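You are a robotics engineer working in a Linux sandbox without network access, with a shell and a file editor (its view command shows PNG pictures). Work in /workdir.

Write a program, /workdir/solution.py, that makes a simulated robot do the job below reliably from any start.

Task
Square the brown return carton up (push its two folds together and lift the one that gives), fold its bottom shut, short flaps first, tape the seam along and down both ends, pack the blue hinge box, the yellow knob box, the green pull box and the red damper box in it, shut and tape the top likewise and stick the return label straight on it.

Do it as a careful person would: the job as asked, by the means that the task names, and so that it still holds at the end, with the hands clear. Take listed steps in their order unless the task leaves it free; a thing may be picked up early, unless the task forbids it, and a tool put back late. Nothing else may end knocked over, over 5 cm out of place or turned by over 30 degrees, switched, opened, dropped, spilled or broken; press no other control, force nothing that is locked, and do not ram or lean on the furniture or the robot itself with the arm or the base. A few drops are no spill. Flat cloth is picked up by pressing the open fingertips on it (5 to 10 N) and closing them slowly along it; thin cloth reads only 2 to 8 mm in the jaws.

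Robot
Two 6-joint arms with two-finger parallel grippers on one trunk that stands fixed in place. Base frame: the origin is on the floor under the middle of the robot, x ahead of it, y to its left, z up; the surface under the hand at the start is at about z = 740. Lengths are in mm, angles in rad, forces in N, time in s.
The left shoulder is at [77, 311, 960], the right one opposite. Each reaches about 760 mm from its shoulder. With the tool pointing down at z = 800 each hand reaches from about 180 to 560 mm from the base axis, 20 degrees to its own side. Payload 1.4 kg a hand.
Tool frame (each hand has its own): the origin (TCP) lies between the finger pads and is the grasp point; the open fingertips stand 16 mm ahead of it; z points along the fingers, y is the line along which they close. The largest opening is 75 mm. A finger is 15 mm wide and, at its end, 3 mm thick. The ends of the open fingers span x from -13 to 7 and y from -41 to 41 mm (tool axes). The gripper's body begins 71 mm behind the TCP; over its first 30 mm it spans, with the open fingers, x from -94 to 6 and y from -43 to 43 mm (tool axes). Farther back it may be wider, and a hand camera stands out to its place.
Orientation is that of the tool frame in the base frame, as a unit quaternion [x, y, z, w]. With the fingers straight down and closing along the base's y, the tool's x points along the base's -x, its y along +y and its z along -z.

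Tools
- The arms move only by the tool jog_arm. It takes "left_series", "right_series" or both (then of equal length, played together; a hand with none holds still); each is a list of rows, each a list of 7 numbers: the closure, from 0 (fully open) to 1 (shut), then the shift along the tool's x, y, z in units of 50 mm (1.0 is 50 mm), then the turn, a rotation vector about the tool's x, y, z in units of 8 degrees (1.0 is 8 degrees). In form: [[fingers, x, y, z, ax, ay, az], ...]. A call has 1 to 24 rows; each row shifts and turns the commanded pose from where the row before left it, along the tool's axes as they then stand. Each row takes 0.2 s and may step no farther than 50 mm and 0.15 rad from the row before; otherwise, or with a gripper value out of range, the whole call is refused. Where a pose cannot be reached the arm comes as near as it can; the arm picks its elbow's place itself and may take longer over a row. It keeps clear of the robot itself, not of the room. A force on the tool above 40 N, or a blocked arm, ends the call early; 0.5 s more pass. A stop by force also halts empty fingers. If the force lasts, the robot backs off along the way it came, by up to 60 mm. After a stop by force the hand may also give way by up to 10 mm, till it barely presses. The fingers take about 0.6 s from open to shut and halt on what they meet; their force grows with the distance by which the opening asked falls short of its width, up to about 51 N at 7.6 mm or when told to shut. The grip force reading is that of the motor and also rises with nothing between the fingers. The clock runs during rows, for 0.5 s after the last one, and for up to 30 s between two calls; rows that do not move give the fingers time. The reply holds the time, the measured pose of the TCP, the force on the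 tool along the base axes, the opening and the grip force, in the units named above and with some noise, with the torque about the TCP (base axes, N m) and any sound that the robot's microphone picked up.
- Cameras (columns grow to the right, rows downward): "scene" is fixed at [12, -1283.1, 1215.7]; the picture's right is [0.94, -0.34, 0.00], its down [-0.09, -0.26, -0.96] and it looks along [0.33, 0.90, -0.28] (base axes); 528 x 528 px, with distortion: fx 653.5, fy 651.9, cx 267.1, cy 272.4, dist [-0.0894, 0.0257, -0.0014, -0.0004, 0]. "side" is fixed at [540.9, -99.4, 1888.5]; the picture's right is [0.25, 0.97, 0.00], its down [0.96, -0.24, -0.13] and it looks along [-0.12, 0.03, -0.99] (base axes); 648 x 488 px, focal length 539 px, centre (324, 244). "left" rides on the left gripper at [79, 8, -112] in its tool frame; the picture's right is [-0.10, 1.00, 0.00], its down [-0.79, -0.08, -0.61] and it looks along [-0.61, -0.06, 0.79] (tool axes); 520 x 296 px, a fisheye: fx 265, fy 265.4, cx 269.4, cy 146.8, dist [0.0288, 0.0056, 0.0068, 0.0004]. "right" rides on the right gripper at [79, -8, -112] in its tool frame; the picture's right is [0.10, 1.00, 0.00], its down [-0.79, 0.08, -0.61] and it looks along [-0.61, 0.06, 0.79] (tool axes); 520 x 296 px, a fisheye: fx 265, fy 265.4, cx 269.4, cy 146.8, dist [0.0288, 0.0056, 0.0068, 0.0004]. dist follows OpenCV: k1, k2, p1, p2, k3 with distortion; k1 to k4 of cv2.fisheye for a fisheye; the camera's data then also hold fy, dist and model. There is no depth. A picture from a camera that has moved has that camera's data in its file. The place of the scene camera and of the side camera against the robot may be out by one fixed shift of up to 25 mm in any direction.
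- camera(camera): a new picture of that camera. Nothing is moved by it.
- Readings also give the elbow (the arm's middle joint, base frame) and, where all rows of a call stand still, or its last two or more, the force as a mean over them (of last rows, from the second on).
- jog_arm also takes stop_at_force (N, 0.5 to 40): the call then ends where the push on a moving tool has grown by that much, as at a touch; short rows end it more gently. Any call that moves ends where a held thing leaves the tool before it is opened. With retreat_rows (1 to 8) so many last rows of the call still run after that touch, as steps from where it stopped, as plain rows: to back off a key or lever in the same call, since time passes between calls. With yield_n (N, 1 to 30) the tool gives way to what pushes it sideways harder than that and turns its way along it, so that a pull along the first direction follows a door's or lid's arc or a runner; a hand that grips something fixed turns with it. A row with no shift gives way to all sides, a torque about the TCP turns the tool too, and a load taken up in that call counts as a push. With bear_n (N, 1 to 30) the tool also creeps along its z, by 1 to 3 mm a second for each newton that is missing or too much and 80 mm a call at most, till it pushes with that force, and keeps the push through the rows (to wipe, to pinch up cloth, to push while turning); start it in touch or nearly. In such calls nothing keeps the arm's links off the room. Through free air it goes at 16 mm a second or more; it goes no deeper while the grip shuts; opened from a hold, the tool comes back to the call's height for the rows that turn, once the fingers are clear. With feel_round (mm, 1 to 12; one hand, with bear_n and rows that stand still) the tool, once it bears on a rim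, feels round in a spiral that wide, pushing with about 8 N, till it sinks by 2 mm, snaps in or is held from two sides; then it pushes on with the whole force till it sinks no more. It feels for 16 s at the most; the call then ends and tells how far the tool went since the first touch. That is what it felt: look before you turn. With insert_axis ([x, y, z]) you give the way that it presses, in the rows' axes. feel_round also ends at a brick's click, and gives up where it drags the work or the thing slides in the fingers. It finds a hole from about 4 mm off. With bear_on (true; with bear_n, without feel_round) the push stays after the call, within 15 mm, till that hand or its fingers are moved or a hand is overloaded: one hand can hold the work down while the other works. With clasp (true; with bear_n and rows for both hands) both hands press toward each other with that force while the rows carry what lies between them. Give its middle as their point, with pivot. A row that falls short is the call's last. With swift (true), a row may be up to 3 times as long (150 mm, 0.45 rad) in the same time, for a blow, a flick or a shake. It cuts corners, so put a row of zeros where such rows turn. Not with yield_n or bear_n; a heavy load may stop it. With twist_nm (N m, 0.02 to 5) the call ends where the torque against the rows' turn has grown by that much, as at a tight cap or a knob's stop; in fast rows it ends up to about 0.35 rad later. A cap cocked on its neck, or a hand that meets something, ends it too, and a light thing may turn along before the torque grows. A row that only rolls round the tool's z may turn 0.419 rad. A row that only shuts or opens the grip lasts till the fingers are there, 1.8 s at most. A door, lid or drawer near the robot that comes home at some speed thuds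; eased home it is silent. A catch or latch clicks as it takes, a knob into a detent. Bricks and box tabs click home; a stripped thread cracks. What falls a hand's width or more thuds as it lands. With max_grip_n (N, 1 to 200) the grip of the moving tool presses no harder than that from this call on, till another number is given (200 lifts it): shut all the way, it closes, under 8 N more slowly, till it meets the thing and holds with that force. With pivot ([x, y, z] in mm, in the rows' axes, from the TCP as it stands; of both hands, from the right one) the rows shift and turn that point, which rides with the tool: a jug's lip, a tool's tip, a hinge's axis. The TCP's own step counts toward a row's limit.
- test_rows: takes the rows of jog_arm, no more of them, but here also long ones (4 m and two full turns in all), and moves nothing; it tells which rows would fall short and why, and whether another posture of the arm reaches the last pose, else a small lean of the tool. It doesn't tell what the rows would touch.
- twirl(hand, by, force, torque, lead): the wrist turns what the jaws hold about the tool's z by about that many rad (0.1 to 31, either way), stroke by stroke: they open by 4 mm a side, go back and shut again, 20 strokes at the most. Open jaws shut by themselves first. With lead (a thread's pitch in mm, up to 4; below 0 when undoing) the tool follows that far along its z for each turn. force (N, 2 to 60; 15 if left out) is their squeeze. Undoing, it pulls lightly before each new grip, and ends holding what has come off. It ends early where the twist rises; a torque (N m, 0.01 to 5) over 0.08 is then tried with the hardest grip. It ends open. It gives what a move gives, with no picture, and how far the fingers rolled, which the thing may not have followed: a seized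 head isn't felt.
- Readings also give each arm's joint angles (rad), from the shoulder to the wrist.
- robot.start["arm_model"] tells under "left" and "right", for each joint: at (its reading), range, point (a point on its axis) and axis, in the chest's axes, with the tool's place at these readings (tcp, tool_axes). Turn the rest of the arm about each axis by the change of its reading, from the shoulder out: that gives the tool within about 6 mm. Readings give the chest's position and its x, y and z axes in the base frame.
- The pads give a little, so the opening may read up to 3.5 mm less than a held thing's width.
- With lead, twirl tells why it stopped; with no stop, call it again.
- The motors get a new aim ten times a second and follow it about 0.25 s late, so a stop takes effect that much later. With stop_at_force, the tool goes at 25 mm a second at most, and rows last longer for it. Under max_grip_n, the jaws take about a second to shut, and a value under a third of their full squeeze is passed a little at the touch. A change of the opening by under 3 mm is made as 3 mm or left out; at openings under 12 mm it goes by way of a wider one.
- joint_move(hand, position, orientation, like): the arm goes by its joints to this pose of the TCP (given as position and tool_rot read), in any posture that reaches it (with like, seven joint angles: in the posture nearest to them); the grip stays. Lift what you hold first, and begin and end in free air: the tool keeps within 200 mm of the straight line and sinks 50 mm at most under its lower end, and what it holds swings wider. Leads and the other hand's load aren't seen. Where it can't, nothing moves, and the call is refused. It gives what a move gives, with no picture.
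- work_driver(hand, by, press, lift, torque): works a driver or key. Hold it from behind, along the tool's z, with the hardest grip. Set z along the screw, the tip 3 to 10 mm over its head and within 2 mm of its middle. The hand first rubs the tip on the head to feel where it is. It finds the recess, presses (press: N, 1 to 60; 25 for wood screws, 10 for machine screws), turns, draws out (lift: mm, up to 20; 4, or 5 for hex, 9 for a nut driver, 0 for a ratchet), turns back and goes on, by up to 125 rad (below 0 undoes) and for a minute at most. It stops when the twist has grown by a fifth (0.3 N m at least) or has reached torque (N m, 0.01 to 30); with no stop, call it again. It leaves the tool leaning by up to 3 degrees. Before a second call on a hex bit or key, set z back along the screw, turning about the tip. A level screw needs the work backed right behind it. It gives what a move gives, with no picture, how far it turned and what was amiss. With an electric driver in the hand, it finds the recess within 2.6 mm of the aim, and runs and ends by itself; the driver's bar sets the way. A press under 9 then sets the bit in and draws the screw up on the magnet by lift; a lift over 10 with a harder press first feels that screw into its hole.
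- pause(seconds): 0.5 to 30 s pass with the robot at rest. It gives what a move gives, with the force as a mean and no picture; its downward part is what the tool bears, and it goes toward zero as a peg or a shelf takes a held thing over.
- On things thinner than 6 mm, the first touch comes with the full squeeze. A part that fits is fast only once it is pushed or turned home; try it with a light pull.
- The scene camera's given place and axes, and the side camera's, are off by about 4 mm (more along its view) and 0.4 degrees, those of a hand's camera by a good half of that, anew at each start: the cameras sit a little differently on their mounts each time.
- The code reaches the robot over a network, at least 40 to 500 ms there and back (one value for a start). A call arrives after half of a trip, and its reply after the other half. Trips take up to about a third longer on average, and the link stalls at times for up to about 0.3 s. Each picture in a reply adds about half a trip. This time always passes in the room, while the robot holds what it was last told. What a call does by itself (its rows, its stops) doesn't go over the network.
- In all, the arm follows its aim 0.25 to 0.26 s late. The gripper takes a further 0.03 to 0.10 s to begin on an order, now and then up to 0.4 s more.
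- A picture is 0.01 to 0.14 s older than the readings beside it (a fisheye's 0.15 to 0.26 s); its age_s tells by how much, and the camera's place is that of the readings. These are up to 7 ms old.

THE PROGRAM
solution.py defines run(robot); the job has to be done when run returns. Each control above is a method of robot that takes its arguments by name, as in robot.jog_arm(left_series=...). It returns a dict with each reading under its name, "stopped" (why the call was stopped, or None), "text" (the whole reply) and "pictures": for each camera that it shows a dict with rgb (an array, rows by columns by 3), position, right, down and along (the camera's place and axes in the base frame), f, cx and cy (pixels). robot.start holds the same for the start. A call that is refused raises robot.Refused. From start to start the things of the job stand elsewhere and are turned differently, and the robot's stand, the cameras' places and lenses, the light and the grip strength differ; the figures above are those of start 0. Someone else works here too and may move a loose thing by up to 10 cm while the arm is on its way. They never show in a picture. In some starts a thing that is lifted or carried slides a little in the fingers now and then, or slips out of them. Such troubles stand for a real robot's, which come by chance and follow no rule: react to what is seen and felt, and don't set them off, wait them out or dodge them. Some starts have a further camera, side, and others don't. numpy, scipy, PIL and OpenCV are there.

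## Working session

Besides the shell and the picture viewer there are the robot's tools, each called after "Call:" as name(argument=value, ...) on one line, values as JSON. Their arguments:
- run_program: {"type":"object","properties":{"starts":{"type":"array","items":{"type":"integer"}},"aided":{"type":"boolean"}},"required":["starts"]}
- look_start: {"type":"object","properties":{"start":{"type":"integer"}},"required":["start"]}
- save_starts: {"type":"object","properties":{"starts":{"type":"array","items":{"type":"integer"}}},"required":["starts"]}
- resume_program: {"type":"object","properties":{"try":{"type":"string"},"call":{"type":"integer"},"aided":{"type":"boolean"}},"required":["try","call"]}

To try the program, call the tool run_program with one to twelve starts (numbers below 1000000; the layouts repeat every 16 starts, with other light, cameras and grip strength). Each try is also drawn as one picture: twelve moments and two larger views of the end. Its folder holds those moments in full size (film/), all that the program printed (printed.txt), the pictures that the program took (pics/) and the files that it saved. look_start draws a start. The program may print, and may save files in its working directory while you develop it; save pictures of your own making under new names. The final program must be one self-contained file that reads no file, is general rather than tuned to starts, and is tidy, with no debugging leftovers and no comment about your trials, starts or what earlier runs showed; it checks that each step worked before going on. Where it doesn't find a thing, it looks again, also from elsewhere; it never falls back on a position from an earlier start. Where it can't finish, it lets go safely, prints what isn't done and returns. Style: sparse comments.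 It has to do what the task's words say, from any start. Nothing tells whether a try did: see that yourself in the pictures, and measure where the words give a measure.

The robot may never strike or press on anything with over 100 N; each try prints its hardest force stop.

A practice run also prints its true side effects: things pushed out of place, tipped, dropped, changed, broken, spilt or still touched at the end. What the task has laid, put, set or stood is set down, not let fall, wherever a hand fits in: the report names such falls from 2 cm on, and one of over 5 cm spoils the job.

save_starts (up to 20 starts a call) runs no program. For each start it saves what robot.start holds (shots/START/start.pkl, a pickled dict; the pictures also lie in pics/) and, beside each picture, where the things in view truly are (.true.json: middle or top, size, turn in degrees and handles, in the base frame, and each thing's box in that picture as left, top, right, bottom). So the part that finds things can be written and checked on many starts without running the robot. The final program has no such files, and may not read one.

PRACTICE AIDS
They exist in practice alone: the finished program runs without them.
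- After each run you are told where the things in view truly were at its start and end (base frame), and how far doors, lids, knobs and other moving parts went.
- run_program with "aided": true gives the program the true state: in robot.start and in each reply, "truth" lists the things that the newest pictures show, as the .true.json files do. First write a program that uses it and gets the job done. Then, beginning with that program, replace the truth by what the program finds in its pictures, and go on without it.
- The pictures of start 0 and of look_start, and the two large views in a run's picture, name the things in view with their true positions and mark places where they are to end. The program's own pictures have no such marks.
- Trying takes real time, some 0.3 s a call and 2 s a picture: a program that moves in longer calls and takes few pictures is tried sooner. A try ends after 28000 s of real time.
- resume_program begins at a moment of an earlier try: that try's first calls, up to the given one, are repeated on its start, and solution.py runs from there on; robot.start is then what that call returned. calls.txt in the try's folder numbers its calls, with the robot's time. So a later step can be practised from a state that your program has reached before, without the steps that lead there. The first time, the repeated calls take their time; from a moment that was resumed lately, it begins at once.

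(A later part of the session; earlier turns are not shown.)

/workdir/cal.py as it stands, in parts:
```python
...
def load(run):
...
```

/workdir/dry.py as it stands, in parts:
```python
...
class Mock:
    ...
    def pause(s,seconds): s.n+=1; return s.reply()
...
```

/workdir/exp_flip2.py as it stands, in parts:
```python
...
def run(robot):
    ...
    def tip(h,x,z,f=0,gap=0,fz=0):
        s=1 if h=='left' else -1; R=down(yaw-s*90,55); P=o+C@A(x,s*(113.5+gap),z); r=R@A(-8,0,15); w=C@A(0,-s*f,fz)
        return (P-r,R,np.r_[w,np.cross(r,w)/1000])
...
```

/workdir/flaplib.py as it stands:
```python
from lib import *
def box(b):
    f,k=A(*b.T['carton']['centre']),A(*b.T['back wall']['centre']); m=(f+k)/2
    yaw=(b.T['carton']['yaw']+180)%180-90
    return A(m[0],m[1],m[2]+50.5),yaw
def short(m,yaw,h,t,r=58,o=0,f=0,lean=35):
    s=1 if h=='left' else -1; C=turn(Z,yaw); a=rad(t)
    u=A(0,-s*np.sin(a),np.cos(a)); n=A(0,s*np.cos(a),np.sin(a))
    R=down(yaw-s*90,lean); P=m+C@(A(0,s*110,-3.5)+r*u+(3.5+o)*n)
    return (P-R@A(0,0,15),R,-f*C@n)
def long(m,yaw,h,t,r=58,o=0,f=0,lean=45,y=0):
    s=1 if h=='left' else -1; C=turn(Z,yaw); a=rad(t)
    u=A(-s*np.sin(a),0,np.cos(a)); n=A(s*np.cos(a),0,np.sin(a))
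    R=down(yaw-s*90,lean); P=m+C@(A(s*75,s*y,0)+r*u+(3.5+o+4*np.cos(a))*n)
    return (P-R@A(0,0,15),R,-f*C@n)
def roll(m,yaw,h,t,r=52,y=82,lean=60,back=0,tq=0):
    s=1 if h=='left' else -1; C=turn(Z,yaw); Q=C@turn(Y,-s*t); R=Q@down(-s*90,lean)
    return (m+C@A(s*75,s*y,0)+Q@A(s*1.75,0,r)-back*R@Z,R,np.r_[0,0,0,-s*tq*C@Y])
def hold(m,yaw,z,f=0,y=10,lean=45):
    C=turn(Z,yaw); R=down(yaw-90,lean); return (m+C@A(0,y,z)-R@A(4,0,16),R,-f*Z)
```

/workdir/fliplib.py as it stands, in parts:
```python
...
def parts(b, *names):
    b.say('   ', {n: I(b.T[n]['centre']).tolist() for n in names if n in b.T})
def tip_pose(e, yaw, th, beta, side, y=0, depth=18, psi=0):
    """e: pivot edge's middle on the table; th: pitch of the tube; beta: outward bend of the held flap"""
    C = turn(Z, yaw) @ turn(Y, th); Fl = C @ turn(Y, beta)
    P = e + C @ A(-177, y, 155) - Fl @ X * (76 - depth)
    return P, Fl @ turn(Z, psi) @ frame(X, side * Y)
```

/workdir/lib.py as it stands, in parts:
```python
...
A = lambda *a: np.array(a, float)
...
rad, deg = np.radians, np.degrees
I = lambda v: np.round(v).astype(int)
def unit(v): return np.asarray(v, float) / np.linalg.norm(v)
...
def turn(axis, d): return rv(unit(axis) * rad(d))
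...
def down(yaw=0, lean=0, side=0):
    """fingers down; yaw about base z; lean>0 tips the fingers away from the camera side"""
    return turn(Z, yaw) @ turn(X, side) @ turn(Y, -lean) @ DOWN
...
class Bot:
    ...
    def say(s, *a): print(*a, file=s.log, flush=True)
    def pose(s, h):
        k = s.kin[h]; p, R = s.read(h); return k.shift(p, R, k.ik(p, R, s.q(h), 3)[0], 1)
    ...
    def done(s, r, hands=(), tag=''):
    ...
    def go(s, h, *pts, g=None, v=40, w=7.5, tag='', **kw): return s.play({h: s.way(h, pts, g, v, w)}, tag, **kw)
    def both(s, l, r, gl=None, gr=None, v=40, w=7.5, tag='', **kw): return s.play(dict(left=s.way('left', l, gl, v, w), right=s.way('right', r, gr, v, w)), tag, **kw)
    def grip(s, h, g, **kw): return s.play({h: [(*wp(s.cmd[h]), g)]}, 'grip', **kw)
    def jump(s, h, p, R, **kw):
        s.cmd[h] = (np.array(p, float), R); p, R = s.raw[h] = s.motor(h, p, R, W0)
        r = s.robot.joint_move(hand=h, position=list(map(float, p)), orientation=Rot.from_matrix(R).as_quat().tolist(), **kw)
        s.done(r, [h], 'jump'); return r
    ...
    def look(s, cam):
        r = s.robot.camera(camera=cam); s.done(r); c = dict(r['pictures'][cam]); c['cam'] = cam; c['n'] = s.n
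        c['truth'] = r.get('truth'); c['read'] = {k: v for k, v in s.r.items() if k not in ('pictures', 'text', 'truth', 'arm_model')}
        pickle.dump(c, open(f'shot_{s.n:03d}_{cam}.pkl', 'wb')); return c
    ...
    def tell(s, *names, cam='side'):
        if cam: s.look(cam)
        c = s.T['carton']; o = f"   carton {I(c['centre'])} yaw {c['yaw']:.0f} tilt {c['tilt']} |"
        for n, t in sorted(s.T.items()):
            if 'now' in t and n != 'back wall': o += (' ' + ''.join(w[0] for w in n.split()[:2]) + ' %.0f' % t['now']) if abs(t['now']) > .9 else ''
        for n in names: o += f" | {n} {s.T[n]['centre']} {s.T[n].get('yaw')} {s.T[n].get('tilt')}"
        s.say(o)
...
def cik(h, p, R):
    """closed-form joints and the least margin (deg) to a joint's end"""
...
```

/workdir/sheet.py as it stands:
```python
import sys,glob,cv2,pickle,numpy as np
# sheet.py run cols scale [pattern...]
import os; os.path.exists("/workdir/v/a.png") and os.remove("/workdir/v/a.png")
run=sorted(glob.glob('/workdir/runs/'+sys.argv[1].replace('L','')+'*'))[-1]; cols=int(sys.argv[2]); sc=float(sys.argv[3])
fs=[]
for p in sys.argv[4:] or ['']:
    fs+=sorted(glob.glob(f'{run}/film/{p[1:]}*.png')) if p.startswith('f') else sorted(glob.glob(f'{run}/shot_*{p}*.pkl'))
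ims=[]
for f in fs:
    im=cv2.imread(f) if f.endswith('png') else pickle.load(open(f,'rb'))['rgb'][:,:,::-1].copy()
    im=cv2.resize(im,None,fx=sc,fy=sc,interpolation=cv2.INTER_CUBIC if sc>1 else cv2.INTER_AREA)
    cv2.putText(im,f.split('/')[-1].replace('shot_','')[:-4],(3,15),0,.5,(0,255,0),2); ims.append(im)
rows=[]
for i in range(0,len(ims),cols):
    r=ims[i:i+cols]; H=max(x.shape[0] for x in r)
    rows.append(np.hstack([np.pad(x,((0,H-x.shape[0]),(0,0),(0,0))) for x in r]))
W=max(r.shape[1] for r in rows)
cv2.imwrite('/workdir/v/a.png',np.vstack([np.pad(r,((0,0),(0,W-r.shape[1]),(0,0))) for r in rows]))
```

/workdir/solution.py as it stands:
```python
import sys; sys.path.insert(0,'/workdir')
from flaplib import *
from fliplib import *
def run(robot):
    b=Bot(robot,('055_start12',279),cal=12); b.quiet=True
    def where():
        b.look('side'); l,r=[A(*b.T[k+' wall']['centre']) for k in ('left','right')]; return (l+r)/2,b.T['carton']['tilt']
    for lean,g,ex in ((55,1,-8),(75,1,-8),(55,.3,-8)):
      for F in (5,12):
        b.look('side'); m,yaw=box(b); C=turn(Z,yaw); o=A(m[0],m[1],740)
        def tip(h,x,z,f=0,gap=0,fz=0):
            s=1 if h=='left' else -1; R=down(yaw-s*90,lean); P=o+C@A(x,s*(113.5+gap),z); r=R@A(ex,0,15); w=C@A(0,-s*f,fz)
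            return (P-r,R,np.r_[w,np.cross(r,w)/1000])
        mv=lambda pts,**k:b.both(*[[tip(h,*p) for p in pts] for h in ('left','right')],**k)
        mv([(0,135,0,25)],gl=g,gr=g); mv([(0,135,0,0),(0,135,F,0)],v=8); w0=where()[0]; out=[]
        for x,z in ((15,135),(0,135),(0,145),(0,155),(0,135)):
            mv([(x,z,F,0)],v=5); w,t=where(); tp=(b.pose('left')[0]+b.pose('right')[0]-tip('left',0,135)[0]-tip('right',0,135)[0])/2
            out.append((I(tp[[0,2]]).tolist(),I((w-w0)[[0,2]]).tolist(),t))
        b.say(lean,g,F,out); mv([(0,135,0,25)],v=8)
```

Call:
resume_program(try="055_start12", call=279, aided=true)

```text
start 12: the program ran to its end; ended at 645 s after 90 calls; force stops 0; side effects: none; picture: runs/058_start12/film.png
truly, at the start (base frame, mm): brown return carton middle [430.0, 133.0, 742.0], turned -94.0 degrees; blue hinge box middle [457.0, 318.0, 759.0], turned 5.0 degrees; brown return carton inside top [386.0, 137.0, 818.0], turned -94.0 degrees; yellow knob box middle [555.0, 435.0, 759.0], turned 135.0 degrees; green pull box middle [685.0, 58.0, 755.0], turned -119.0 degrees; red damper box middle [673.0, 280.0, 754.0], turned -76.0 degrees; return label middle [547.0, -405.0, 815.0], turned -90.0 degrees; brown return carton back bottom flap middle [330.0, -9.0, 751.0], turned to 0.0 degrees (shut 90.0, open 0.0); brown return carton back wall middle [418.0, -16.0, 751.0], turned to 178.0 degrees (shut 90.0, open 0.0); brown return carton left bottom flap middle [348.0, 175.0, 748.0], turned to 0.0 degrees (shut 90.0, open 0.0); brown return carton left wall middle [433.0, 168.0, 748.0], turned to 2.0 degrees (shut 90.0, open 0.0); brown return carton front bottom flap middle [341.0, 140.0, 742.0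], turned to 0.0 degrees (shut 90.0, open 0.0); brown return carton back top flap middle [507.0, -23.0, 751.0], turned to 0.0 degrees (shut 90.0, open 0.0); brown return carton left top flap middle [517.0, 162.0, 748.0], turned to 0.0 degrees (shut 90.0, open 0.0); brown return carton front top flap middle [519.0, 126.0, 742.0], turned to 0.0 degrees (shut 90.0, open 0.0); red tape gun middle [545.0, -205.0, 769.0], turned 24.0 degrees
truly, at the end (base frame, mm): brown return carton middle [334.0, -30.0, 866.0], turned -91.0 degrees; blue hinge box middle [458.0, 318.0, 759.0], turned 4.0 degrees; brown return carton inside top [410.0, -31.0, 911.0], turned -91.0 degrees; yellow knob box middle [555.0, 435.0, 759.0], turned 135.0 degrees; green pull box middle [685.0, 58.0, 755.0], turned -119.0 degrees; red damper box middle [673.0, 280.0, 754.0], turned -76.0 degrees; return label middle [547.0, -405.0, 815.0], turned -90.0 degrees; brown return carton right wall middle [409.0, -142.0, 866.0], turned to 90.3 degrees (shut 90.0, open 0.0); brown return carton left wall middle [412.0, 82.0, 866.0], turned to 90.3 degrees (shut 90.0, open 0.0); brown return carton right bottom flap middle [409.0, -104.0, 913.0], turned to 89.8 degrees (shut 90.0, open 0.0); brown return carton left bottom flap middle [412.0, 43.0, 913.0], turned to 89.8 degrees (shut 90.0, open 0.0); brown return carton right top flap middle [409.0, -142.0, 782.0], turned to 0.0 degrees (shut 90.0, open 0.0); brown return carton left top flap middle [412.0, 82.0, 782.0], turned to -0.0 degrees (shut 90.0, open 0.0); brown return carton front bottom flap middle [372.0, -30.0, 917.0], turned to 90.1 degrees (shut 90.0, open 0.0); brown return carton back bottom flap middle [449.0, -30.0, 917.0], turned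 to 90.1 degrees (shut 90.0, open 0.0); brown return carton back wall middle [487.0, -31.0, 866.0], turned to 89.7 degrees (shut 90.0, open 0.0)
truly, parts that move: brown return carton back bottom flap turns from 90 (shut) to 0 (open) degrees: 0 at the start, 0 to 90.2 on the way, 90.1 at the end; brown return carton back wall turns from 90 (shut) to 0 (open) degrees: 178 at the start, 89.7 to 178 on the way, 89.7 at the end; brown return carton left bottom flap turns from 90 (shut) to 0 (open) degrees: 0 at the start, 0 to 90 on the way, 89.8 at the end; brown return carton left wall turns from 90 (shut) to 0 (open) degrees: 2 at the start, 2 to 90.3 on the way, 90.3 at the end; brown return carton front bottom flap turns from 90 (shut) to 0 (open) degrees: 0 at the start, 0 to 90.3 on the way, 90.1 at the end; brown return carton back top flap turns from 90 (shut) to 0 (open) degrees: 0 at the start, 0 to 0 on the way, 0 at the end; brown return carton left top flap turns from 90 (shut) to 0 (open) degrees: 0 at the start, 0 to 0 on the way, -0 at the end; brown return carton front top flap turns from 90 (shut) to 0 (open) degrees: 0 at the start, 0 to 1.3 on the way, 1.3 at the end
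```

```bash
cd /workdir && ./ll | cut -c1-200
```

```text
55 1 5 [([14, 1], [0, 0], 90), ([0, -2], [0, 0], 90), ([-2, 7], [0, 0], 90), ([-2, 17], [0, 0], 90), ([-1, 1], [0, 0], 90)]
55 1 12 [([14, 2], [0, 0], 90), ([-1, -1], [0, 0], 90), ([-2, 8], [0, 0], 90), ([-2, 19], [0, 0], 90), ([-1, 3], [0, 0], 90)]
75 1 5 [([13, -1], [14, 2], 90), ([1, -2], [3, 0], 90), ([0, 7], [2, 10], 91), ([-1, 16], [0, 18], 91), ([-1, -1], [2, 2], 90)]
75 1 12 [([13, 0], [18, 2], 90), ([0, -2], [4, 0], 90), ([-2, 7], [2, 10], 90), ([-3, 17], [1, 18], 90), ([-2, 0], [2, 3], 89)]
55 0.3 5 [([14, 1], [0, 0], 90), ([0, -2], [0, 0], 90), ([-2, 7], [0, 0], 90), ([-2, 17], [0, 0], 90), ([-1, 1], [0, 0], 90)]
55 0.3 12 [([13, 2], [0, 0], 90), ([0, -1], [0, 0], 90), ([-2, 8], [0, 0], 90), ([-2, 18], [0, 0], 90), ([-1, 2], [0, 0], 90)]
```

```bash
cd /workdir && sed -i 's/R=down(yaw-s\*90,55)/R=down(yaw-s*90,82)/' exp_flip2.py && cat >> exp_flip2.py <<'E'
    c=(A(*b.T['carton']['centre'])+A(*b.T['back wall']['centre']))/2; c[2]=740
    l,r=[A(*b.T[k+' wall']['centre']) for k in ('left','right')]; yaw=deg(np.arctan2(*(l-r)[[1,0]]))-90; b.say(c,yaw)
    e0=c+turn(Z,yaw)@X*54; e1=A(430-78,-80,740)
    def st(): b.tell(); parts(b,'left wall','right wall','back wall','carton')
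    at=lambda e,th,beta,yaw=0,depth=28:tip_pose(e,yaw,th,beta,-1,0,depth,35)
    e0=e0+0*X
    p,R=at(e0,0,0,yaw)
    b.both([b.cmd['left'][0]+A(-50,120,60),(A(300,420,950),down(0,10))],[b.cmd['right'][0]+A(-100,-10,60),(p-R@A(0,0,55),R)],gl=0,gr=.3)
    b.go('right',(p,R),v=10); b.grip('right',1); st(); b.look('scene')
    b.go('right',at(e0-40*X,20,0,yaw),at(e0-110*X,42,0,yaw),v=12,w=5); st()
    b.go('right',at(e1+A(10,0,30),60,0),v=12,w=5); st()
    b.go('right',at(e1+10*Z,75,0),at(e1+5*Z,85,0),at(e1,90,0),v=10,w=4); st(); b.look('scene')
    b.grip('right',.5)
    p,R=b.cmd['right'][:2]; b.go('right',(p-R@A(0,0,55),R),v=10); st(); b.look('scene')
E
cp exp_flip2.py solution.py
```

```text
(no output)
```

Call:
resume_program(try="055_start12", call=279, aided=true)

```text
start 12: the program ran to its end; ended at 597 s after 38 calls; force stops 0; side effects: none; picture: runs/059_start12/film.png
truly, at the start (base frame, mm): brown return carton middle [430.0, 133.0, 742.0], turned -94.0 degrees; blue hinge box middle [457.0, 318.0, 759.0], turned 5.0 degrees; brown return carton inside top [386.0, 137.0, 818.0], turned -94.0 degrees; yellow knob box middle [555.0, 435.0, 759.0], turned 135.0 degrees; green pull box middle [685.0, 58.0, 755.0], turned -119.0 degrees; red damper box middle [673.0, 280.0, 754.0], turned -76.0 degrees; return label middle [547.0, -405.0, 815.0], turned -90.0 degrees; brown return carton back bottom flap middle [330.0, -9.0, 751.0], turned to 0.0 degrees (shut 90.0, open 0.0); brown return carton back wall middle [418.0, -16.0, 751.0], turned to 178.0 degrees (shut 90.0, open 0.0); brown return carton left bottom flap middle [348.0, 175.0, 748.0], turned to 0.0 degrees (shut 90.0, open 0.0); brown return carton left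 wall middle [433.0, 168.0, 748.0], turned to 2.0 degrees (shut 90.0, open 0.0); brown return carton front bottom flap middle [341.0, 140.0, 742.0], turned to 0.0 degrees (shut 90.0, open 0.0); brown return carton back top flap middle [507.0, -23.0, 751.0], turned to 0.0 degrees (shut 90.0, open 0.0); brown return carton left top flap middle [517.0, 162.0, 748.0], turned to 0.0 degrees (shut 90.0, open 0.0); brown return carton front top flap middle [519.0, 126.0, 742.0], turned to 0.0 degrees (shut 90.0, open 0.0); red tape gun middle [545.0, -205.0, 769.0], turned 24.0 degrees
truly, at the end (base frame, mm): brown return carton middle [491.0, -45.0, 895.0], turned -91.0 degrees; blue hinge box middle [458.0, 318.0, 759.0], turned 4.0 degrees; yellow knob box middle [555.0, 435.0, 759.0], turned 135.0 degrees; green pull box middle [685.0, 58.0, 755.0], turned -119.0 degrees; red damper box middle [673.0, 280.0, 754.0], turned -76.0 degrees; return label middle [564.0, -421.0, 815.0], turned -101.0 degrees; brown return carton front bottom flap middle [542.0, -46.0, 857.0], turned to 90.2 degrees (shut 90.0, open 0.0); brown return carton front top flap middle [403.0, -44.0, 895.0], turned to 0.6 degrees (shut 90.0, open 0.0); brown return carton right bottom flap middle [538.0, -119.0, 819.0], turned to 89.9 degrees (shut 90.0, open 0.0); brown return carton right wall middle [490.0, -157.0, 818.0], turned to 90.3 degrees (shut 90.0, open 0.0); brown return carton left bottom flap middle [539.0, 28.0, 818.0], turned to 89.9 degrees (shut 90.0, open 0.0); brown return carton back bottom flap middle [542.0, -45.0, 780.0], turned to 90.2 degrees (shut 90.0, open 0.0); brown return carton right top flap middle [405.0, -156.0, 819.0], turned to -0.0 degrees (shut 90.0,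 open 0.0); brown return carton left wall middle [493.0, 67.0, 819.0], turned to 90.3 degrees (shut 90.0, open 0.0); brown return carton back wall middle [492.0, -44.0, 742.0], turned to 89.7 degrees (shut 90.0, open 0.0); brown return carton left top flap middle [408.0, 68.0, 819.0], turned to 0.0 degrees (shut 90.0, open 0.0)
truly, parts that move: brown return carton back bottom flap turns from 90 (shut) to 0 (open) degrees: 0 at the start, 0 to 90.2 on the way, 90.2 at the end; brown return carton back wall turns from 90 (shut) to 0 (open) degrees: 178 at the start, 89.7 to 178 on the way, 89.7 at the end; brown return carton left bottom flap turns from 90 (shut) to 0 (open) degrees: 0 at the start, 0 to 90 on the way, 89.9 at the end; brown return carton left wall turns from 90 (shut) to 0 (open) degrees: 2 at the start, 2 to 90.3 on the way, 90.3 at the end; brown return carton front bottom flap turns from 90 (shut) to 0 (open) degrees: 0 at the start, 0 to 90.3 on the way, 90.2 at the end; brown return carton back top flap turns from 90 (shut) to 0 (open) degrees: 0 at the start, 0 to 1.3 on the way, 1.3 at the end; brown return carton left top flap turns from 90 (shut) to 0 (open) degrees: 0 at the start, 0 to 0 on the way, 0 at the end; brown return carton front top flap turns from 90 (shut) to 0 (open) degrees: 0 at the start, 0 to 1.3 on the way, 0.6 at the end
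```

```bash
cd /workdir && ./ll | cut -c1-130; python3 sheet.py L 4 .6 scene
```

```text
 carton [329 -51 866] yaw -90 tilt 90 | bb 90 bt 1 fb 90 ft 1 lb 90 lw 90 rb 90 rw 90 | red tape gun [425.0, -385.0, 769.0] -81.0 
 UNREACHABLE right [353. -223.4 916.3] 6.9 [-21. 36. 196. 130. 43. -206.]
281 l [358 105 879] lag [0 0 0] [0 0 0] F [0 1 1] o 0 
281 r [340 -203 888] lag [-18 2 9] [-1 26 -4] F [-2 1 0] o 0 
 UNREACHABLE right [358. -199.5 879.2] 88.1 [-19. 65. 192. 147. 23. -206.]
282 l [360 80 880] lag [2 1 1] [0 0 1] F [-1 9 1] o 0 
282 r [345 -179 882] lag [-13 0 3] [0 13 -2] F [-1 -6 -1] o 0 
 carton [333 -47 867] yaw -91 tilt 90 | bb 90 bt 1 fb 90 lb 90 lw 90 rb 90 rw 90
 UNREACHABLE right [360.6 -179.5 881.3] 45.8 [-12. 59. 198. 128. 19. -206.]
285 l [375 80 888] lag [1 1 -4] [0 0 0] F [0 4 -2] o 0 
285 r [364 -180 894] lag [-10 0 3] [0 12 -2] F [-2 -5 0] o 0 
 carton [347 -48 879] yaw -90 tilt 93 | bb 90 bt 1 fb 90 lb 90 lw 90 rb 90 rw 90
 UNREACHABLE right [379.5 -179.5 895.3] 40.2 [-12. 60. 188. 134. 18. -206.]
287 l [423 80 913] lag [1 0 -2] [1 0 1] F [-1 4 0] o 0 
287 r [413 -179 918] lag [-9 0 2] [0 8 -1] F [0 -7 0] o 0 
 carton [390 -47 912] yaw -90 tilt 110 | bb 90 bt 1 fb 90 lb 90 lw 90 rb 90 rw 90
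 UNREACHABLE right [407.3 -179.5 916. ] 32.6 [-11. 64. 171. 143. 18. -206.]
289 l [298 82 914] lag [5 2 -2] [0 0 1] F [2 8 1] o 0 
289 r [275 -179 918] lag [-18 0 2] [-1 20 -3] F [0 -5 -1] o 0 
 carton [260 -45 910] yaw -93 tilt 109 | bb 90 bt 1 fb 90 lb 90 lw 90 rb 90 rw 90
 UNREACHABLE right [301.7 -179.5 918.3] 66.4 [-15. 35. 219. 140. 21. -206.]
292 l [400 80 919] lag [1 1 -2] [1 0 1] F [-1 5 0] o 0 
292 r [390 -179 926] lag [-9 0 4] [0 10 -1] F [0 -7 3] o 0 
 carton [365 -47 934] yaw -91 tilt 137 | bb 90 bt 1 fb 90 lb 90 lw 90 rb 90 rw 90
 UNREACHABLE right [407.5 -179.5 919.1] 32.6 [-11. 63. 171. 144. 18. -206.]
295 l [500 79 856] lag [-1 -1 -4] [1 1 1] F [-3 5 0] o 0 
295 r [498 -178 865] lag [-3 1 4] [0 3 -1] F [-3 -3 0] o 0 
 carton [480 -46 895] yaw -90 tilt 180 | bb 90 bt 1 fb 90 lb 90 lw 90 rb 90 rw 90
 UNREACHABLE right [501. -179.5 860.7] 12.0 [-9. 105. 117. 146. 16. -206.]
298 l [501 149 901] lag [0 0 0] [0 0 0] F [-1 1 0] o 0 
298 r [585 -232 879] lag [84 17 -22] [1 -8 -7] F [-4 10 -6] o 0 
 carton [480 -45 895] yaw -91 tilt 180 | bb 90 bt 1 fb 90 lb 90 lw 90 rb 90 rw 90
 {'carton': [480, -45, 895], 'back wall': [483, -49, 866], 'left wall': [482, 67, 819], 'right wall': [479, -157, 818]}
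[481.5 -47. 740. ] -0.7673083150896929
 UNREACHABLE left [488.5 179.5 915.7] 6.9 [-9. 91. 121. 154. 16. -206.]
 UNREACHABLE right [467.7 -252.8 920.7] 89.6 [-27. 106. 96. 154. 24. -206.]
302 l [340 380 952] lag [40 -40 2] [-15 -15 -20] F [2 0 1] o 75 
302 r [286 -105 826] lag [21 -29 -69] [-13 25 3] F [1 0 2] o 53 
 ["right hand out of reach, app: row 3 (row 3: the arm would meet the robot's body; short by 12.0 mm and 0.035 rad)"]
 UNREACHABLE right [272.6 -70.5 895. ] 223.9 [129. 93. 305. -154. 227. -156.]
303 r [286 -105 826] lag [-25 -60 -69] [-13 25 3] F [0 0 2] o 53 
 ["right hand out of reach, app: row 1 (row 1: the arm would meet the robot's body; short by 16.0 mm and 0.122 rad)"]
304 grip r [285 -106 823] lag [-25 -62 -72] [-14 25 3] F [0 -1 -2] o 0 
 ["right hand out of reach, app: row 1 (row 1: the arm would meet the robot's body; short by 10.0 mm and 0.105 rad)"]
 carton [480 -45 895] yaw -91 tilt 180 | bb 90 bt 1 fb 90 lb 90 lw 90 rb 90 rw 90
 {'left wall': [482, 67, 819], 'right wall': [479, -157, 818], 'back wall': [481, -44, 742], 'carton': [480, -45, 895]}
 UNREACHABLE right [314.3 -44.8 904.7] 119.2 [114. 65. 294. -154. 211. -152.]
307 r [290 -96 826] lag [-72 -49 -179] [-16 -21 8] F [1 -1 -1] o 0 
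 ["right hand out of reach, app: row 2 (row 2: the arm would meet the robot's body; short by 15.0 mm and 0.122 rad)"]
 carton [480 -45 895] yaw -91 tilt 180 | bb 90 bt 1 fb 90 lb 90 lw 90 rb 90 rw 90
 {'left wall': [482, 67, 819], 'right wall': [479, -157, 818], 'back wall': [481, -44, 742], 'carton': [480, -45, 895]}
309 r [382 -78 1041] lag [-2 2 -1] [0 -1 0] F [-3 0 -2] o 0 
 carton [480 -45 895] yaw -91 tilt 180 | bb 90 bt 1 fb 90 lb 90 lw 90 rb 90 rw 90
 {'left wall': [482, 67, 819], 'right wall': [479, -157, 818], 'back wall': [481, -44, 742], 'carton': [480, -45, 895]}
311 r [507 -79 969] lag [0 1 4] [0 -1 0] F [-4 -1 -2] o 0 
 carton [480 -45 895] yaw -91 tilt 180 | bb 90 bt 1 fb 90 lb 90 lw 90 rb 90 rw 90
 {'left wall': [482, 67, 819], 'right wall': [479, -157, 818], 'back wall': [481, -44, 742], 'carton': [480, -45, 895]}
314 grip r [507 -78 969] lag [0 2 4] [0 -1 0] F [-4 0 -1] o 38 
 UNREACHABLE right [507. -106.3 1002.5] 15.4 [29. 89. 47. 154. 99. -122.]
315 r [544 -98 1034] lag [37 14 24] [3 -12 0] F [-4 0 -2] o 38 
 carton [480 -45 895] yaw -91 tilt 180 | bb 90 bt 1 fb 90 lb 90 lw 90 rb 90 rw 90
 {'left wall': [482, 67, 819], 'right wall': [479, -157, 818], 'back wall': [481, -44, 742], 'carton': [480, -45, 895]}
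```

View /workdir/v/a.png

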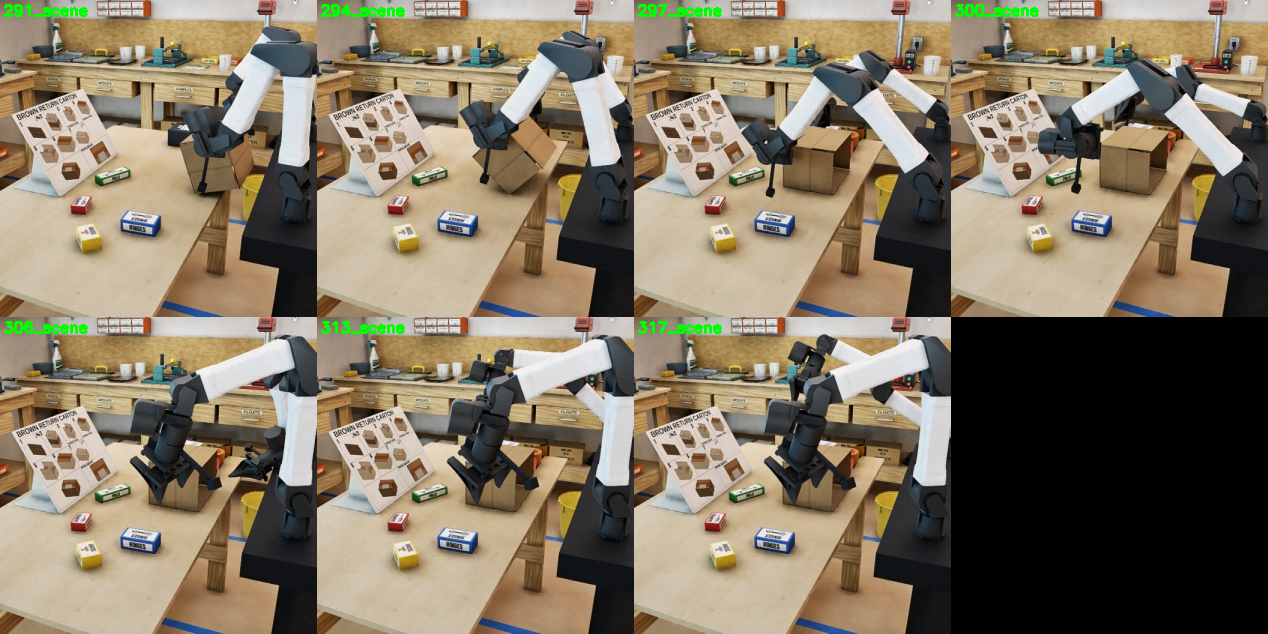

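```bash
cd /workdir
cat > t.py <<'E'
from lib import *
import glob,warnings; warnings.simplefilter('ignore')
def truth(st):
    T={}
    for f in glob.glob(f'shots/{st}/pics/*.true.json'):
        d=json.load(open(f))
        for t in (d if isinstance(d,list) else d.get('things',[])): T[t['name']]=t
    return T
if __name__=='__main__':
  for st in range(16):
    T=truth(st); out=[]
    for n in ('blue hinge box','yellow knob box','green pull box','red damper box'):
        if n not in T: out.append('--'); continue
        t=T[n]; c=A(*t['centre']); best=None
        for lean in (0,10,20,30,40,50,60):
            for side in (0,-10,10,-20,20):
              for yaw in (t['yaw'],t['yaw']+180):
                m=min(cik('left',c+Z*z,down(yaw,lean,side))[1] for z in (5,50))
                cost=lean+5*abs(side)
                if m>2 and (best is None or cost<best[0]): best=(cost,lean,side)
        az=deg(np.arctan2(c[1]-300,c[0]-60))
        out.append('(%d,%d) r%d d%d %s'%(c[0],c[1],np.hypot(c[0]-60,c[1]-300),(t['yaw']-az+90)%180-90,best and best[1:]))
    print(st,' | '.join(out), '| lab',I(T['return label']['centre'][:2]),T['return label']['yaw'])
E
python3 t.py; cp t.py tr.py
```

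```text
0 (365,320) r305 d-42 (0, 0) | (632,295) r572 d40 (30, 0) | (611,143) r572 d34 (30, 0) | (434,185) r391 d-21 (0, 0) | lab [ 471 -536] -78.0
1 (502,345) r444 d58 (0, 0) | (750,413) r699 d87 None | (523,512) r509 d-72 (0, 0) | (682,186) r632 d-35 (50, 0) | lab [ 572 -398] -61.0
2 (693,468) r654 d41 (60, 0) | (566,566) r571 d-33 (30, 0) | (677,343) r618 d-10 (40, 0) | (432,487) r416 d-45 (0, 0) | lab [ 706 -369] -103.0
3 (374,375) r322 d9 (0, 0) | (459,564) r478 d46 (0, 0) | (540,372) r485 d-1 (10, 0) | (612,566) r612 d20 (40, 0) | lab [ 575 -305] -90.0
4 (480,389) r429 d0 (0, 0) | (427,554) r446 d68 (0, 0) | (358,419) r320 d87 (0, 0) | (560,535) r552 d26 (20, 0) | lab [ 431 -327] -81.0
5 (472,442) r435 d77 (0, 0) | (338,335) r280 d18 (0, 0) | (653,244) r595 d72 (40, -10) | (328,497) r332 d-69 (0, 0) | lab [ 412 -404] -74.0
6 (695,253) r636 d-79 None | (387,462) r364 d-18 (0, 0) | (488,476) r462 d62 (0, 0) | (632,503) r606 d-12 (40, 0) | lab [ 472 -346] -71.0
7 (249,327) r190 d75 (0, 0) | (352,354) r296 d19 (0, 0) | (617,332) r557 d-50 (30, 0) | (488,337) r429 d-89 (0, 0) | lab [ 504 -416] -109.0
8 (233,290) r173 d34 (0, 0) | (366,355) r310 d-66 (0, 0) | (541,288) r481 d22 (0, 0) | (639,393) r586 d-62 (50, 0) | lab [ 466 -446] -100.0
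9 (600,519) r582 d51 (40, 0) | (451,505) r441 d-31 (0, 0) | (532,364) r476 d19 (0, 0) | (316,469) r306 d79 (0, 0) | lab [ 445 -322] -108.0
10 (383,306) r323 d-68 (0, 0) | (424,434) r387 d9 (0, 0) | (517,305) r457 d-56 (0, 0) | (265,289) r205 d-58 (0, 0) | lab [ 461 -487] -78.0
11 (298,419) r266 d-73 (0, 0) | (240,539) r299 d-33 (0, 0) | (542,427) r498 d-12 (10, 0) | (452,587) r485 d-68 (0, 0) | lab [ 508 -347] -61.0
12 (457,318) r397 d2 (0, 0) | (555,435) r513 d-60 (0, 0) | (685,58) r670 d82 None | (673,280) r613 d-74 (0, -20) | lab [ 547 -405] -90.0
13 (349,321) r289 d50 (0, 0) | (324,516) r341 d-20 (0, 0) | (555,361) r498 d3 (10, 0) | (472,525) r469 d38 (0, 0) | lab [ 551 -436] -65.0
14 (371,365) r317 d-13 (0, 0) | (491,294) r431 d-61 (0, 0) | (617,329) r557 d-32 (20, 0) | (679,219) r624 d-72 (30, 20) | lab [ 680 -436] -89.0
15 (363,513) r370 d43 (0, 0) | (456,558) r472 d67 (0, 0) | (642,350) r584 d3 (30, 0) | (511,418) r466 d71 (0, 0) | lab [ 525 -355] -90.0
```

```bash
cd /workdir && cat > solution.py <<'E'
import sys; sys.path.insert(0,'/workdir')
from flaplib import *
def run(robot):
    b=Bot(robot,('048_start12',202),cal=12); b.quiet=True
    def where(n): b.look('side'); t=b.T[n]; return A(*t['centre']),t['yaw'],t['tilt']
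    def force():
        out=[]
        for d in (1,-1):
            p,R=b.cmd['left'][:2]; b.go('left',(p-12*d*Z,R),(p,R),v=4); r=robot.pause(seconds=1.5); b.done(r); out.append(r['left_wrist_force'][2])
        return np.mean(out)
    b.jump('left',A(430,380,960),down(0,10))
    for n,w in (('blue hinge box',55),('yellow knob box',50)):
        c,yaw,_=where(n); yaw=(yaw+90)%180-90; R=down(yaw,10 if w==50 else 0)
        b.go('left',(c+80*Z,R),g=0); f0=force(); b.go('left',(c+8*Z,R),v=12); b.grip('left',1,max_grip_n=12); b.go('left',(c+80*Z,R),v=12); f1=force()
        b.say(n,f0,f1,b.r['left_opening'],b.r['left_gripper_force'],where(n))
        b.go('left',(c+8*Z,R),v=10); b.grip('left',0); b.go('left',(c+90*Z,R))
    for n,hh in (('red damper box',14),('green pull box',15)):
      for g,F in ((1,3),(1,8),(.4,6)):
        c,yaw,_=where(n); u=unit((c-A(60,300,0))*[1,1,0]); az=deg(np.arctan2(u[1],u[0])); R=down(az,50)
        tip=lambda d,z,f=0:(c+u*d+(hh+z)*Z-R@A(7,0,15),R,-f*Z)
        b.go('left',tip(5,60),tip(5,15),g=g); b.go('left',tip(5,0),tip(5,0,F),v=5); p0=b.pose('left')[0]; b.go('left',tip(-30,0,F),v=5)
        c1,y1,t1=where(n); b.say(n,g,F,'tip',I((b.pose('left')[0]-p0)@u),'box',I((c1-c)@u),y1-yaw,t1,I(b.r['left_wrist_force'])); b.go('left',tip(-30,60))
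E
```

```text
(no output)
```

Call:
resume_program(try="048_start12", call=202, aided=true)

```text
start 12: the program ran to its end; ended at 577 s after 71 calls; force stops 0; side effects: rc gun is still touched; picture: runs/060_start12/film.png
truly, at the start (base frame, mm): brown return carton middle [430.0, 133.0, 742.0], turned -94.0 degrees; blue hinge box middle [457.0, 318.0, 759.0], turned 5.0 degrees; brown return carton inside top [386.0, 137.0, 818.0], turned -94.0 degrees; yellow knob box middle [555.0, 435.0, 759.0], turned 135.0 degrees; green pull box middle [685.0, 58.0, 755.0], turned -119.0 degrees; red damper box middle [673.0, 280.0, 754.0], turned -76.0 degrees; return label middle [547.0, -405.0, 815.0], turned -90.0 degrees; brown return carton back bottom flap middle [330.0, -9.0, 751.0], turned to 0.0 degrees (shut 90.0, open 0.0); brown return carton back wall middle [418.0, -16.0, 751.0], turned to 178.0 degrees (shut 90.0, open 0.0); brown return carton left bottom flap middle [348.0, 175.0, 748.0], turned to 0.0 degrees (shut 90.0, open 0.0); brown return carton left wall middle [433.0, 168.0, 748.0], turned to 2.0 degrees (shut 90.0, open 0.0); brown return carton front bottom flap middle [341.0, 140.0, 742.0], turned to 0.0 degrees (shut 90.0, open 0.0); brown return carton back top flap middle [507.0, -23.0, 751.0], turned to 0.0 degrees (shut 90.0, open 0.0); brown return carton left top flap middle [517.0, 162.0, 748.0], turned to 0.0 degrees (shut 90.0, open 0.0); brown return carton front top flap middle [519.0, 126.0, 742.0], turned to 0.0 degrees (shut 90.0, open 0.0); red tape gun middle [545.0, -205.0, 769.0], turned 24.0 degrees
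truly, at the end (base frame, mm): brown return carton middle [339.0, -19.0, 866.0], turned -88.0 degrees; blue hinge box middle [448.0, 320.0, 759.0], turned 4.0 degrees; brown return carton inside top [416.0, -16.0, 911.0], turned -88.0 degrees; yellow knob box middle [555.0, 435.0, 759.0], turned 135.0 degrees; green pull box middle [685.0, 58.0, 755.0], turned -119.0 degrees; red damper box middle [673.0, 280.0, 754.0], turned -76.0 degrees; return label middle [547.0, -405.0, 815.0], turned -90.0 degrees; red tape gun middle [418.0, -5.0, 1080.0], turned -87.0 degrees; brown return carton back wall middle [493.0, -12.0, 866.0], turned to 89.8 degrees (shut 90.0, open 0.0); brown return carton back top flap middle [492.0, -12.0, 778.0], turned to 1.5 degrees (shut 90.0, open 0.0); carton leaflet middle [876.0, 37.0, 873.0], turned -89.0 degrees; brown return carton left bottom flap middle [413.0, 58.0, 913.0], turned to 90.4 degrees (shut 90.0, open 0.0); brown return carton back bottom flap middle [454.0, -13.0, 917.0], turned to 90.2 degrees (shut 90.0, open 0.0); brown return carton front bottom flap middle [377.0, -17.0, 917.0], turned to 90.4 degrees (shut 90.0, open 0.0); brown return carton left wall middle [411.0, 96.0, 866.0], turned to 90.2 degrees (shut 90.0, open 0.0); brown return carton left top flap middle [411.0, 96.0, 782.0], turned to 0.0 degrees (shut 90.0, open 0.0)
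truly, parts that move: brown return carton back bottom flap turns from 90 (shut) to 0 (open) degrees: 0 at the start, 0 to 90.3 on the way, 90.2 at the end; brown return carton back wall turns from 90 (shut) to 0 (open) degrees: 178 at the start, 89.7 to 178 on the way, 89.8 at the end; brown return carton left bottom flap turns from 90 (shut) to 0 (open) degrees: 0 at the start, 0 to 90.4 on the way, 90.4 at the end; brown return carton left wall turns from 90 (shut) to 0 (open) degrees: 2 at the start, 2 to 90.3 on the way, 90.2 at the end; brown return carton front bottom flap turns from 90 (shut) to 0 (open) degrees: 0 at the start, 0 to 90.4 on the way, 90.4 at the end; brown return carton back top flap turns from 90 (shut) to 0 (open) degrees: 0 at the start, 0 to 1.8 on the way, 1.5 at the end; brown return carton left top flap turns from 90 (shut) to 0 (open) degrees: 0 at the start, 0 to 0 on the way, 0 at the end; brown return carton front top flap turns from 90 (shut) to 0 (open) degrees: 0 at the start, 0 to 0 on the way, 0 at the end
```

```bash
cd /workdir && ./ll | cut -c1-200
```

```text
blue hinge box -0.6 -2.05 54.1 12.7 (array([444., 320., 826.]), 5.0, 0)
yellow knob box -0.1 -0.6000000000000001 49.6 8.2 (array([540., 434., 823.]), 135.0, 1)
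red damper box 1 3 tip -40 box 0 0.0 0 [3 1 1]
red damper box 1 8 tip -47 box 0 0.0 0 [5 0 6]
red damper box 0.4 6 tip -48 box 0 0.0 0 [1 0 1]
green pull box 1 3 tip -49 box 0 0.0 0 [2 -1 -1]
green pull box 1 8 tip -49 box 0 0.0 0 [5 -2 3]
green pull box 0.4 6 tip -51 box 0 0.0 0 [0 0 4]
```

```bash
cd /workdir
cat cal3.py; echo ------; cat cal4.py | head -60; ls runs | head -20
```

```text
from cal import *
import cal
np.set_printoptions(precision=2)
def prep(run):
    S,m,s0=pickle.load(open(run+'/cal.pkl','rb'))
    K={h:Kin(s0['arm_model'][h],np.array(s0['chest position'])) for h in ('left','right')}
    P0=np.array([c['position'] for c in S]); R0=np.array([axes(c) for c in S])
    JP=np.zeros((len(S),3,6)); JR=JP.copy(); Q=np.zeros((len(S),6)); G=Q.copy(); H=np.zeros(len(S),int); TR=np.tile(np.eye(3),(len(S),1,1))
    for i,c in enumerate(S):
        if c['cam'] in K:
            q=np.array(c['read'][c['cam']+'_joint angles'])[J]; p,R,pts,ax=K[c['cam']].chain(q); Q[i]=q; TR[i]=R
            JP[i]=np.cross(ax,P0[i]-pts).T; JR[i]=ax.T; H[i]=c['cam']=='right'
            com=[(pts[1]+pts[2])/2,(pts[2]+pts[3])/2,pts[4],p+R@A(-45,0,-100)]; ms=[1.4,1.0,.5,.9]; frm=[1,2,3,5]
            for j in range(6): G[i,j]=sum(np.cross(c_-pts[j],-9.81e-3*m_*Z)@ax[j] for c_,m_,f in zip(com,ms,frm) if f>=j)
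        else: H[i]=2+(c['cam']=='scene')
    return S,m,P0,R0,JP,JR,Q,G,H,TR
for run in sys.argv[1:]:
    S,m,P0,R0,JP,JR,Q,G,H,TR=prep(run)
    def poses(x,kind):
        P=P0.copy(); mt=x[:24].reshape(4,6); y=x[40:]; hh=np.minimum(H,1)
        dq=y[:12].reshape(2,6)[hh]+y[12:18]*G
        if kind=='gain': dq+=y[18:30].reshape(2,6)[hh]*(Q-Q[2:].mean(0))
        if kind=='play': dq+=y[18:30].reshape(2,6)[hh]*np.tanh(G/.05)
        if kind=='free': dq+=y[18:].reshape(-1,6)
        dq=rad(dq); poses.dq=dq
        P+=np.einsum('nij,nj->ni',JP,dq)+np.einsum('nij,nj->ni',TR,mt[H,:3]); W=np.einsum('nij,nj->ni',JR,dq)+np.einsum('nij,nj->ni',TR,rad(mt[H,3:]))
        return P,Rot.from_rotvec(W).as_matrix()@R0
    def res(x,kind,m):
        P,R=poses(x,kind); it=x[24:40].reshape(4,4); mm=m.copy()
        for col,s in ((0,slice(2,5)),(1,slice(5,8))):
            k=it[H[m[:,col].astype(int)]]; d=m[:,s]; t=np.arccos(d[:,2]); u=d[:,:2]*(t/np.sin(t))[:,None]
            u=u*(1+k[:,:1]/100+k[:,3:]/100*t[:,None]**2)+k[:,1:3]/265; t=np.hypot(*u.T); mm[:,s]=np.c_[u*(np.sin(t)/t)[:,None],np.cos(t)]
        return epi(P,R,mm)
    def sol(kind,m,sig,x,scales):
        for s in scales:
            r=res(x*sig,kind,m); Jm=np.array([(res((x+1e-3*e)*sig,kind,m)-r)/1e-3 for e in np.eye(len(x))]).T
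            w=1/(1+(r/s)**2)**2/max(s,1)**2; Hh=Jm.T@(Jm*w[:,None])+np.eye(len(x)); x=x-np.linalg.solve(Hh,Jm.T@(w*r)+x)
        return x
    base=np.r_[[2,2,2,.25,.25,.25]*2,[14,14,14,.4,.4,.4]*2,[1,2,2,1]*4,[2]*12,[.5]*6]
    x0=sol('flex',m[::3],base,np.zeros(len(base)),(20,10,5,2,1,1,1)); m=m[abs(res(x0*base,'flex',m))<2.5]
    for kind,ex in (('flex',[]),('gain',[2]*12),('play',[.5]*12),('free',[.3]*6*len(S))):
        sig=np.r_[base,ex]; x=sol(kind,m,sig,np.r_[x0,np.zeros(len(ex))],(1,.7,.7,.7))*sig
        print(run,kind,np.median(abs(res(x,kind,m))).round(3),x[40:52],x[52:58])
        if kind=='flex': print(x[:24].reshape(2,12),x[24:40])
        elif kind=='free': print(x[58:].reshape(-1,6)[2:].std(0))
        else: print(x[58:])
------
from ov import *
np.set_printoptions(precision=2)
DIR=np.array([[np.cos(a),np.sin(a)] for a in np.arange(12)*np.pi/6])
DBG=[]
HUE=dict(blue=(100,125),green=(45,85),red=(170,186))
for run,n in (('runs/005_start1',1),('runs/005_start12',12)):
    S,m,s0=pickle.load(open(run+'/cal.pkl','rb'))
    for hi,h in enumerate(('left','right')):
        K=Kin(s0['arm_model'][h],np.array(s0['chest position'])); obs=[]
        for c in S:
            if c['cam']!=h: continue
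            q=np.array(c['read'][h+'_joint angles'])[J]; p,R,pts,ax=K.chain(q); cc,_=fixed(c,s0,n)
            hsv=cv2.cvtColor(cv2.resize(c['rgb'],None,fx=3,fy=3,interpolation=cv2.INTER_CUBIC),cv2.COLOR_RGB2HSV).astype(int)
            for t in c['truth']:
                k=t['name'].split()[0]
                if t['name'].endswith('box') and k in HUE:
                    P=t['centre']+(CN*t['size'])@turn(Z,t['yaw']).T; u=project(cc,P)
                    if u.min()<10 or u[:,0].max()>510 or u[:,1].max()>280: continue
                    roi=np.zeros(hsv.shape[:2],np.uint8); cv2.fillConvexPoly(roi,cv2.convexHull(I(u*3).astype(np.int32)),1); roi=cv2.dilate(roi,np.ones((71,71)))
                    mk=((((hsv[...,0]-HUE[k][0])%180<HUE[k][1]-HUE[k][0])&(hsv[...,1]>110)&(hsv[...,2]>45)&(roi>0))).astype(np.uint8)
                    mk=cv2.morphologyEx(mk,cv2.MORPH_OPEN,np.ones((3,3))); y,x=np.nonzero(mk)
                    if len(x)<200: continue
                    b=((np.c_[x,y]-1)/3@DIR.T).max(0); e=(u@DIR.T).max(0)-b
                    DBG.append(abs(e[:6]+e[6:]).max())
                    if abs(e[:6]+e[6:]).max()<5: obs.append((c,q,K.flex(q),P,b,p,R))
        def res(x):
            o=[]
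            for c,q,fl,P,b,p,R in obs:
                p2,R2=K.fk(q+rad(x[:6])+fl); D=R2@R.T; cc=dict(c); cc['position']=p2+D@(c['position']-p)+R2@x[6:9]+x[12:15]
                cc['right'],cc['down'],cc['along']=(R2@rv(rad(x[9:12]))@R.T@axes(c)).T
                e=(project(cc,P)@DIR.T).max(0)-b; o+=list((e[:6]-e[6:])/2)
            return np.array(o)
        x0=np.r_[CAL[n][hi*6:hi*6+6],np.zeros(9)]; print(n,h,len(obs),'before',np.median(abs(res(x0))).round(2))
        for sb in (.01,8):
            sig=np.r_[[3]*6,[1.5]*3,[.15]*3,[sb]*3]
            r=least_squares(lambda x:np.r_[res(x),x/sig],x0*(sig>.1),loss='soft_l1'); print('  ',r.x,np.median(abs(res(r.x))).round(2))
print(np.round(DBG[:30]))
002_start1
004_start1
005_start1
005_start12
006_start12
007_start12
008_start12
009_start12
010_start12
011_start12
012_start12
013_start1
013_start12
014_start12
015_start12
016_start12
017_start12
018_start12
019_start12
020_start12
```

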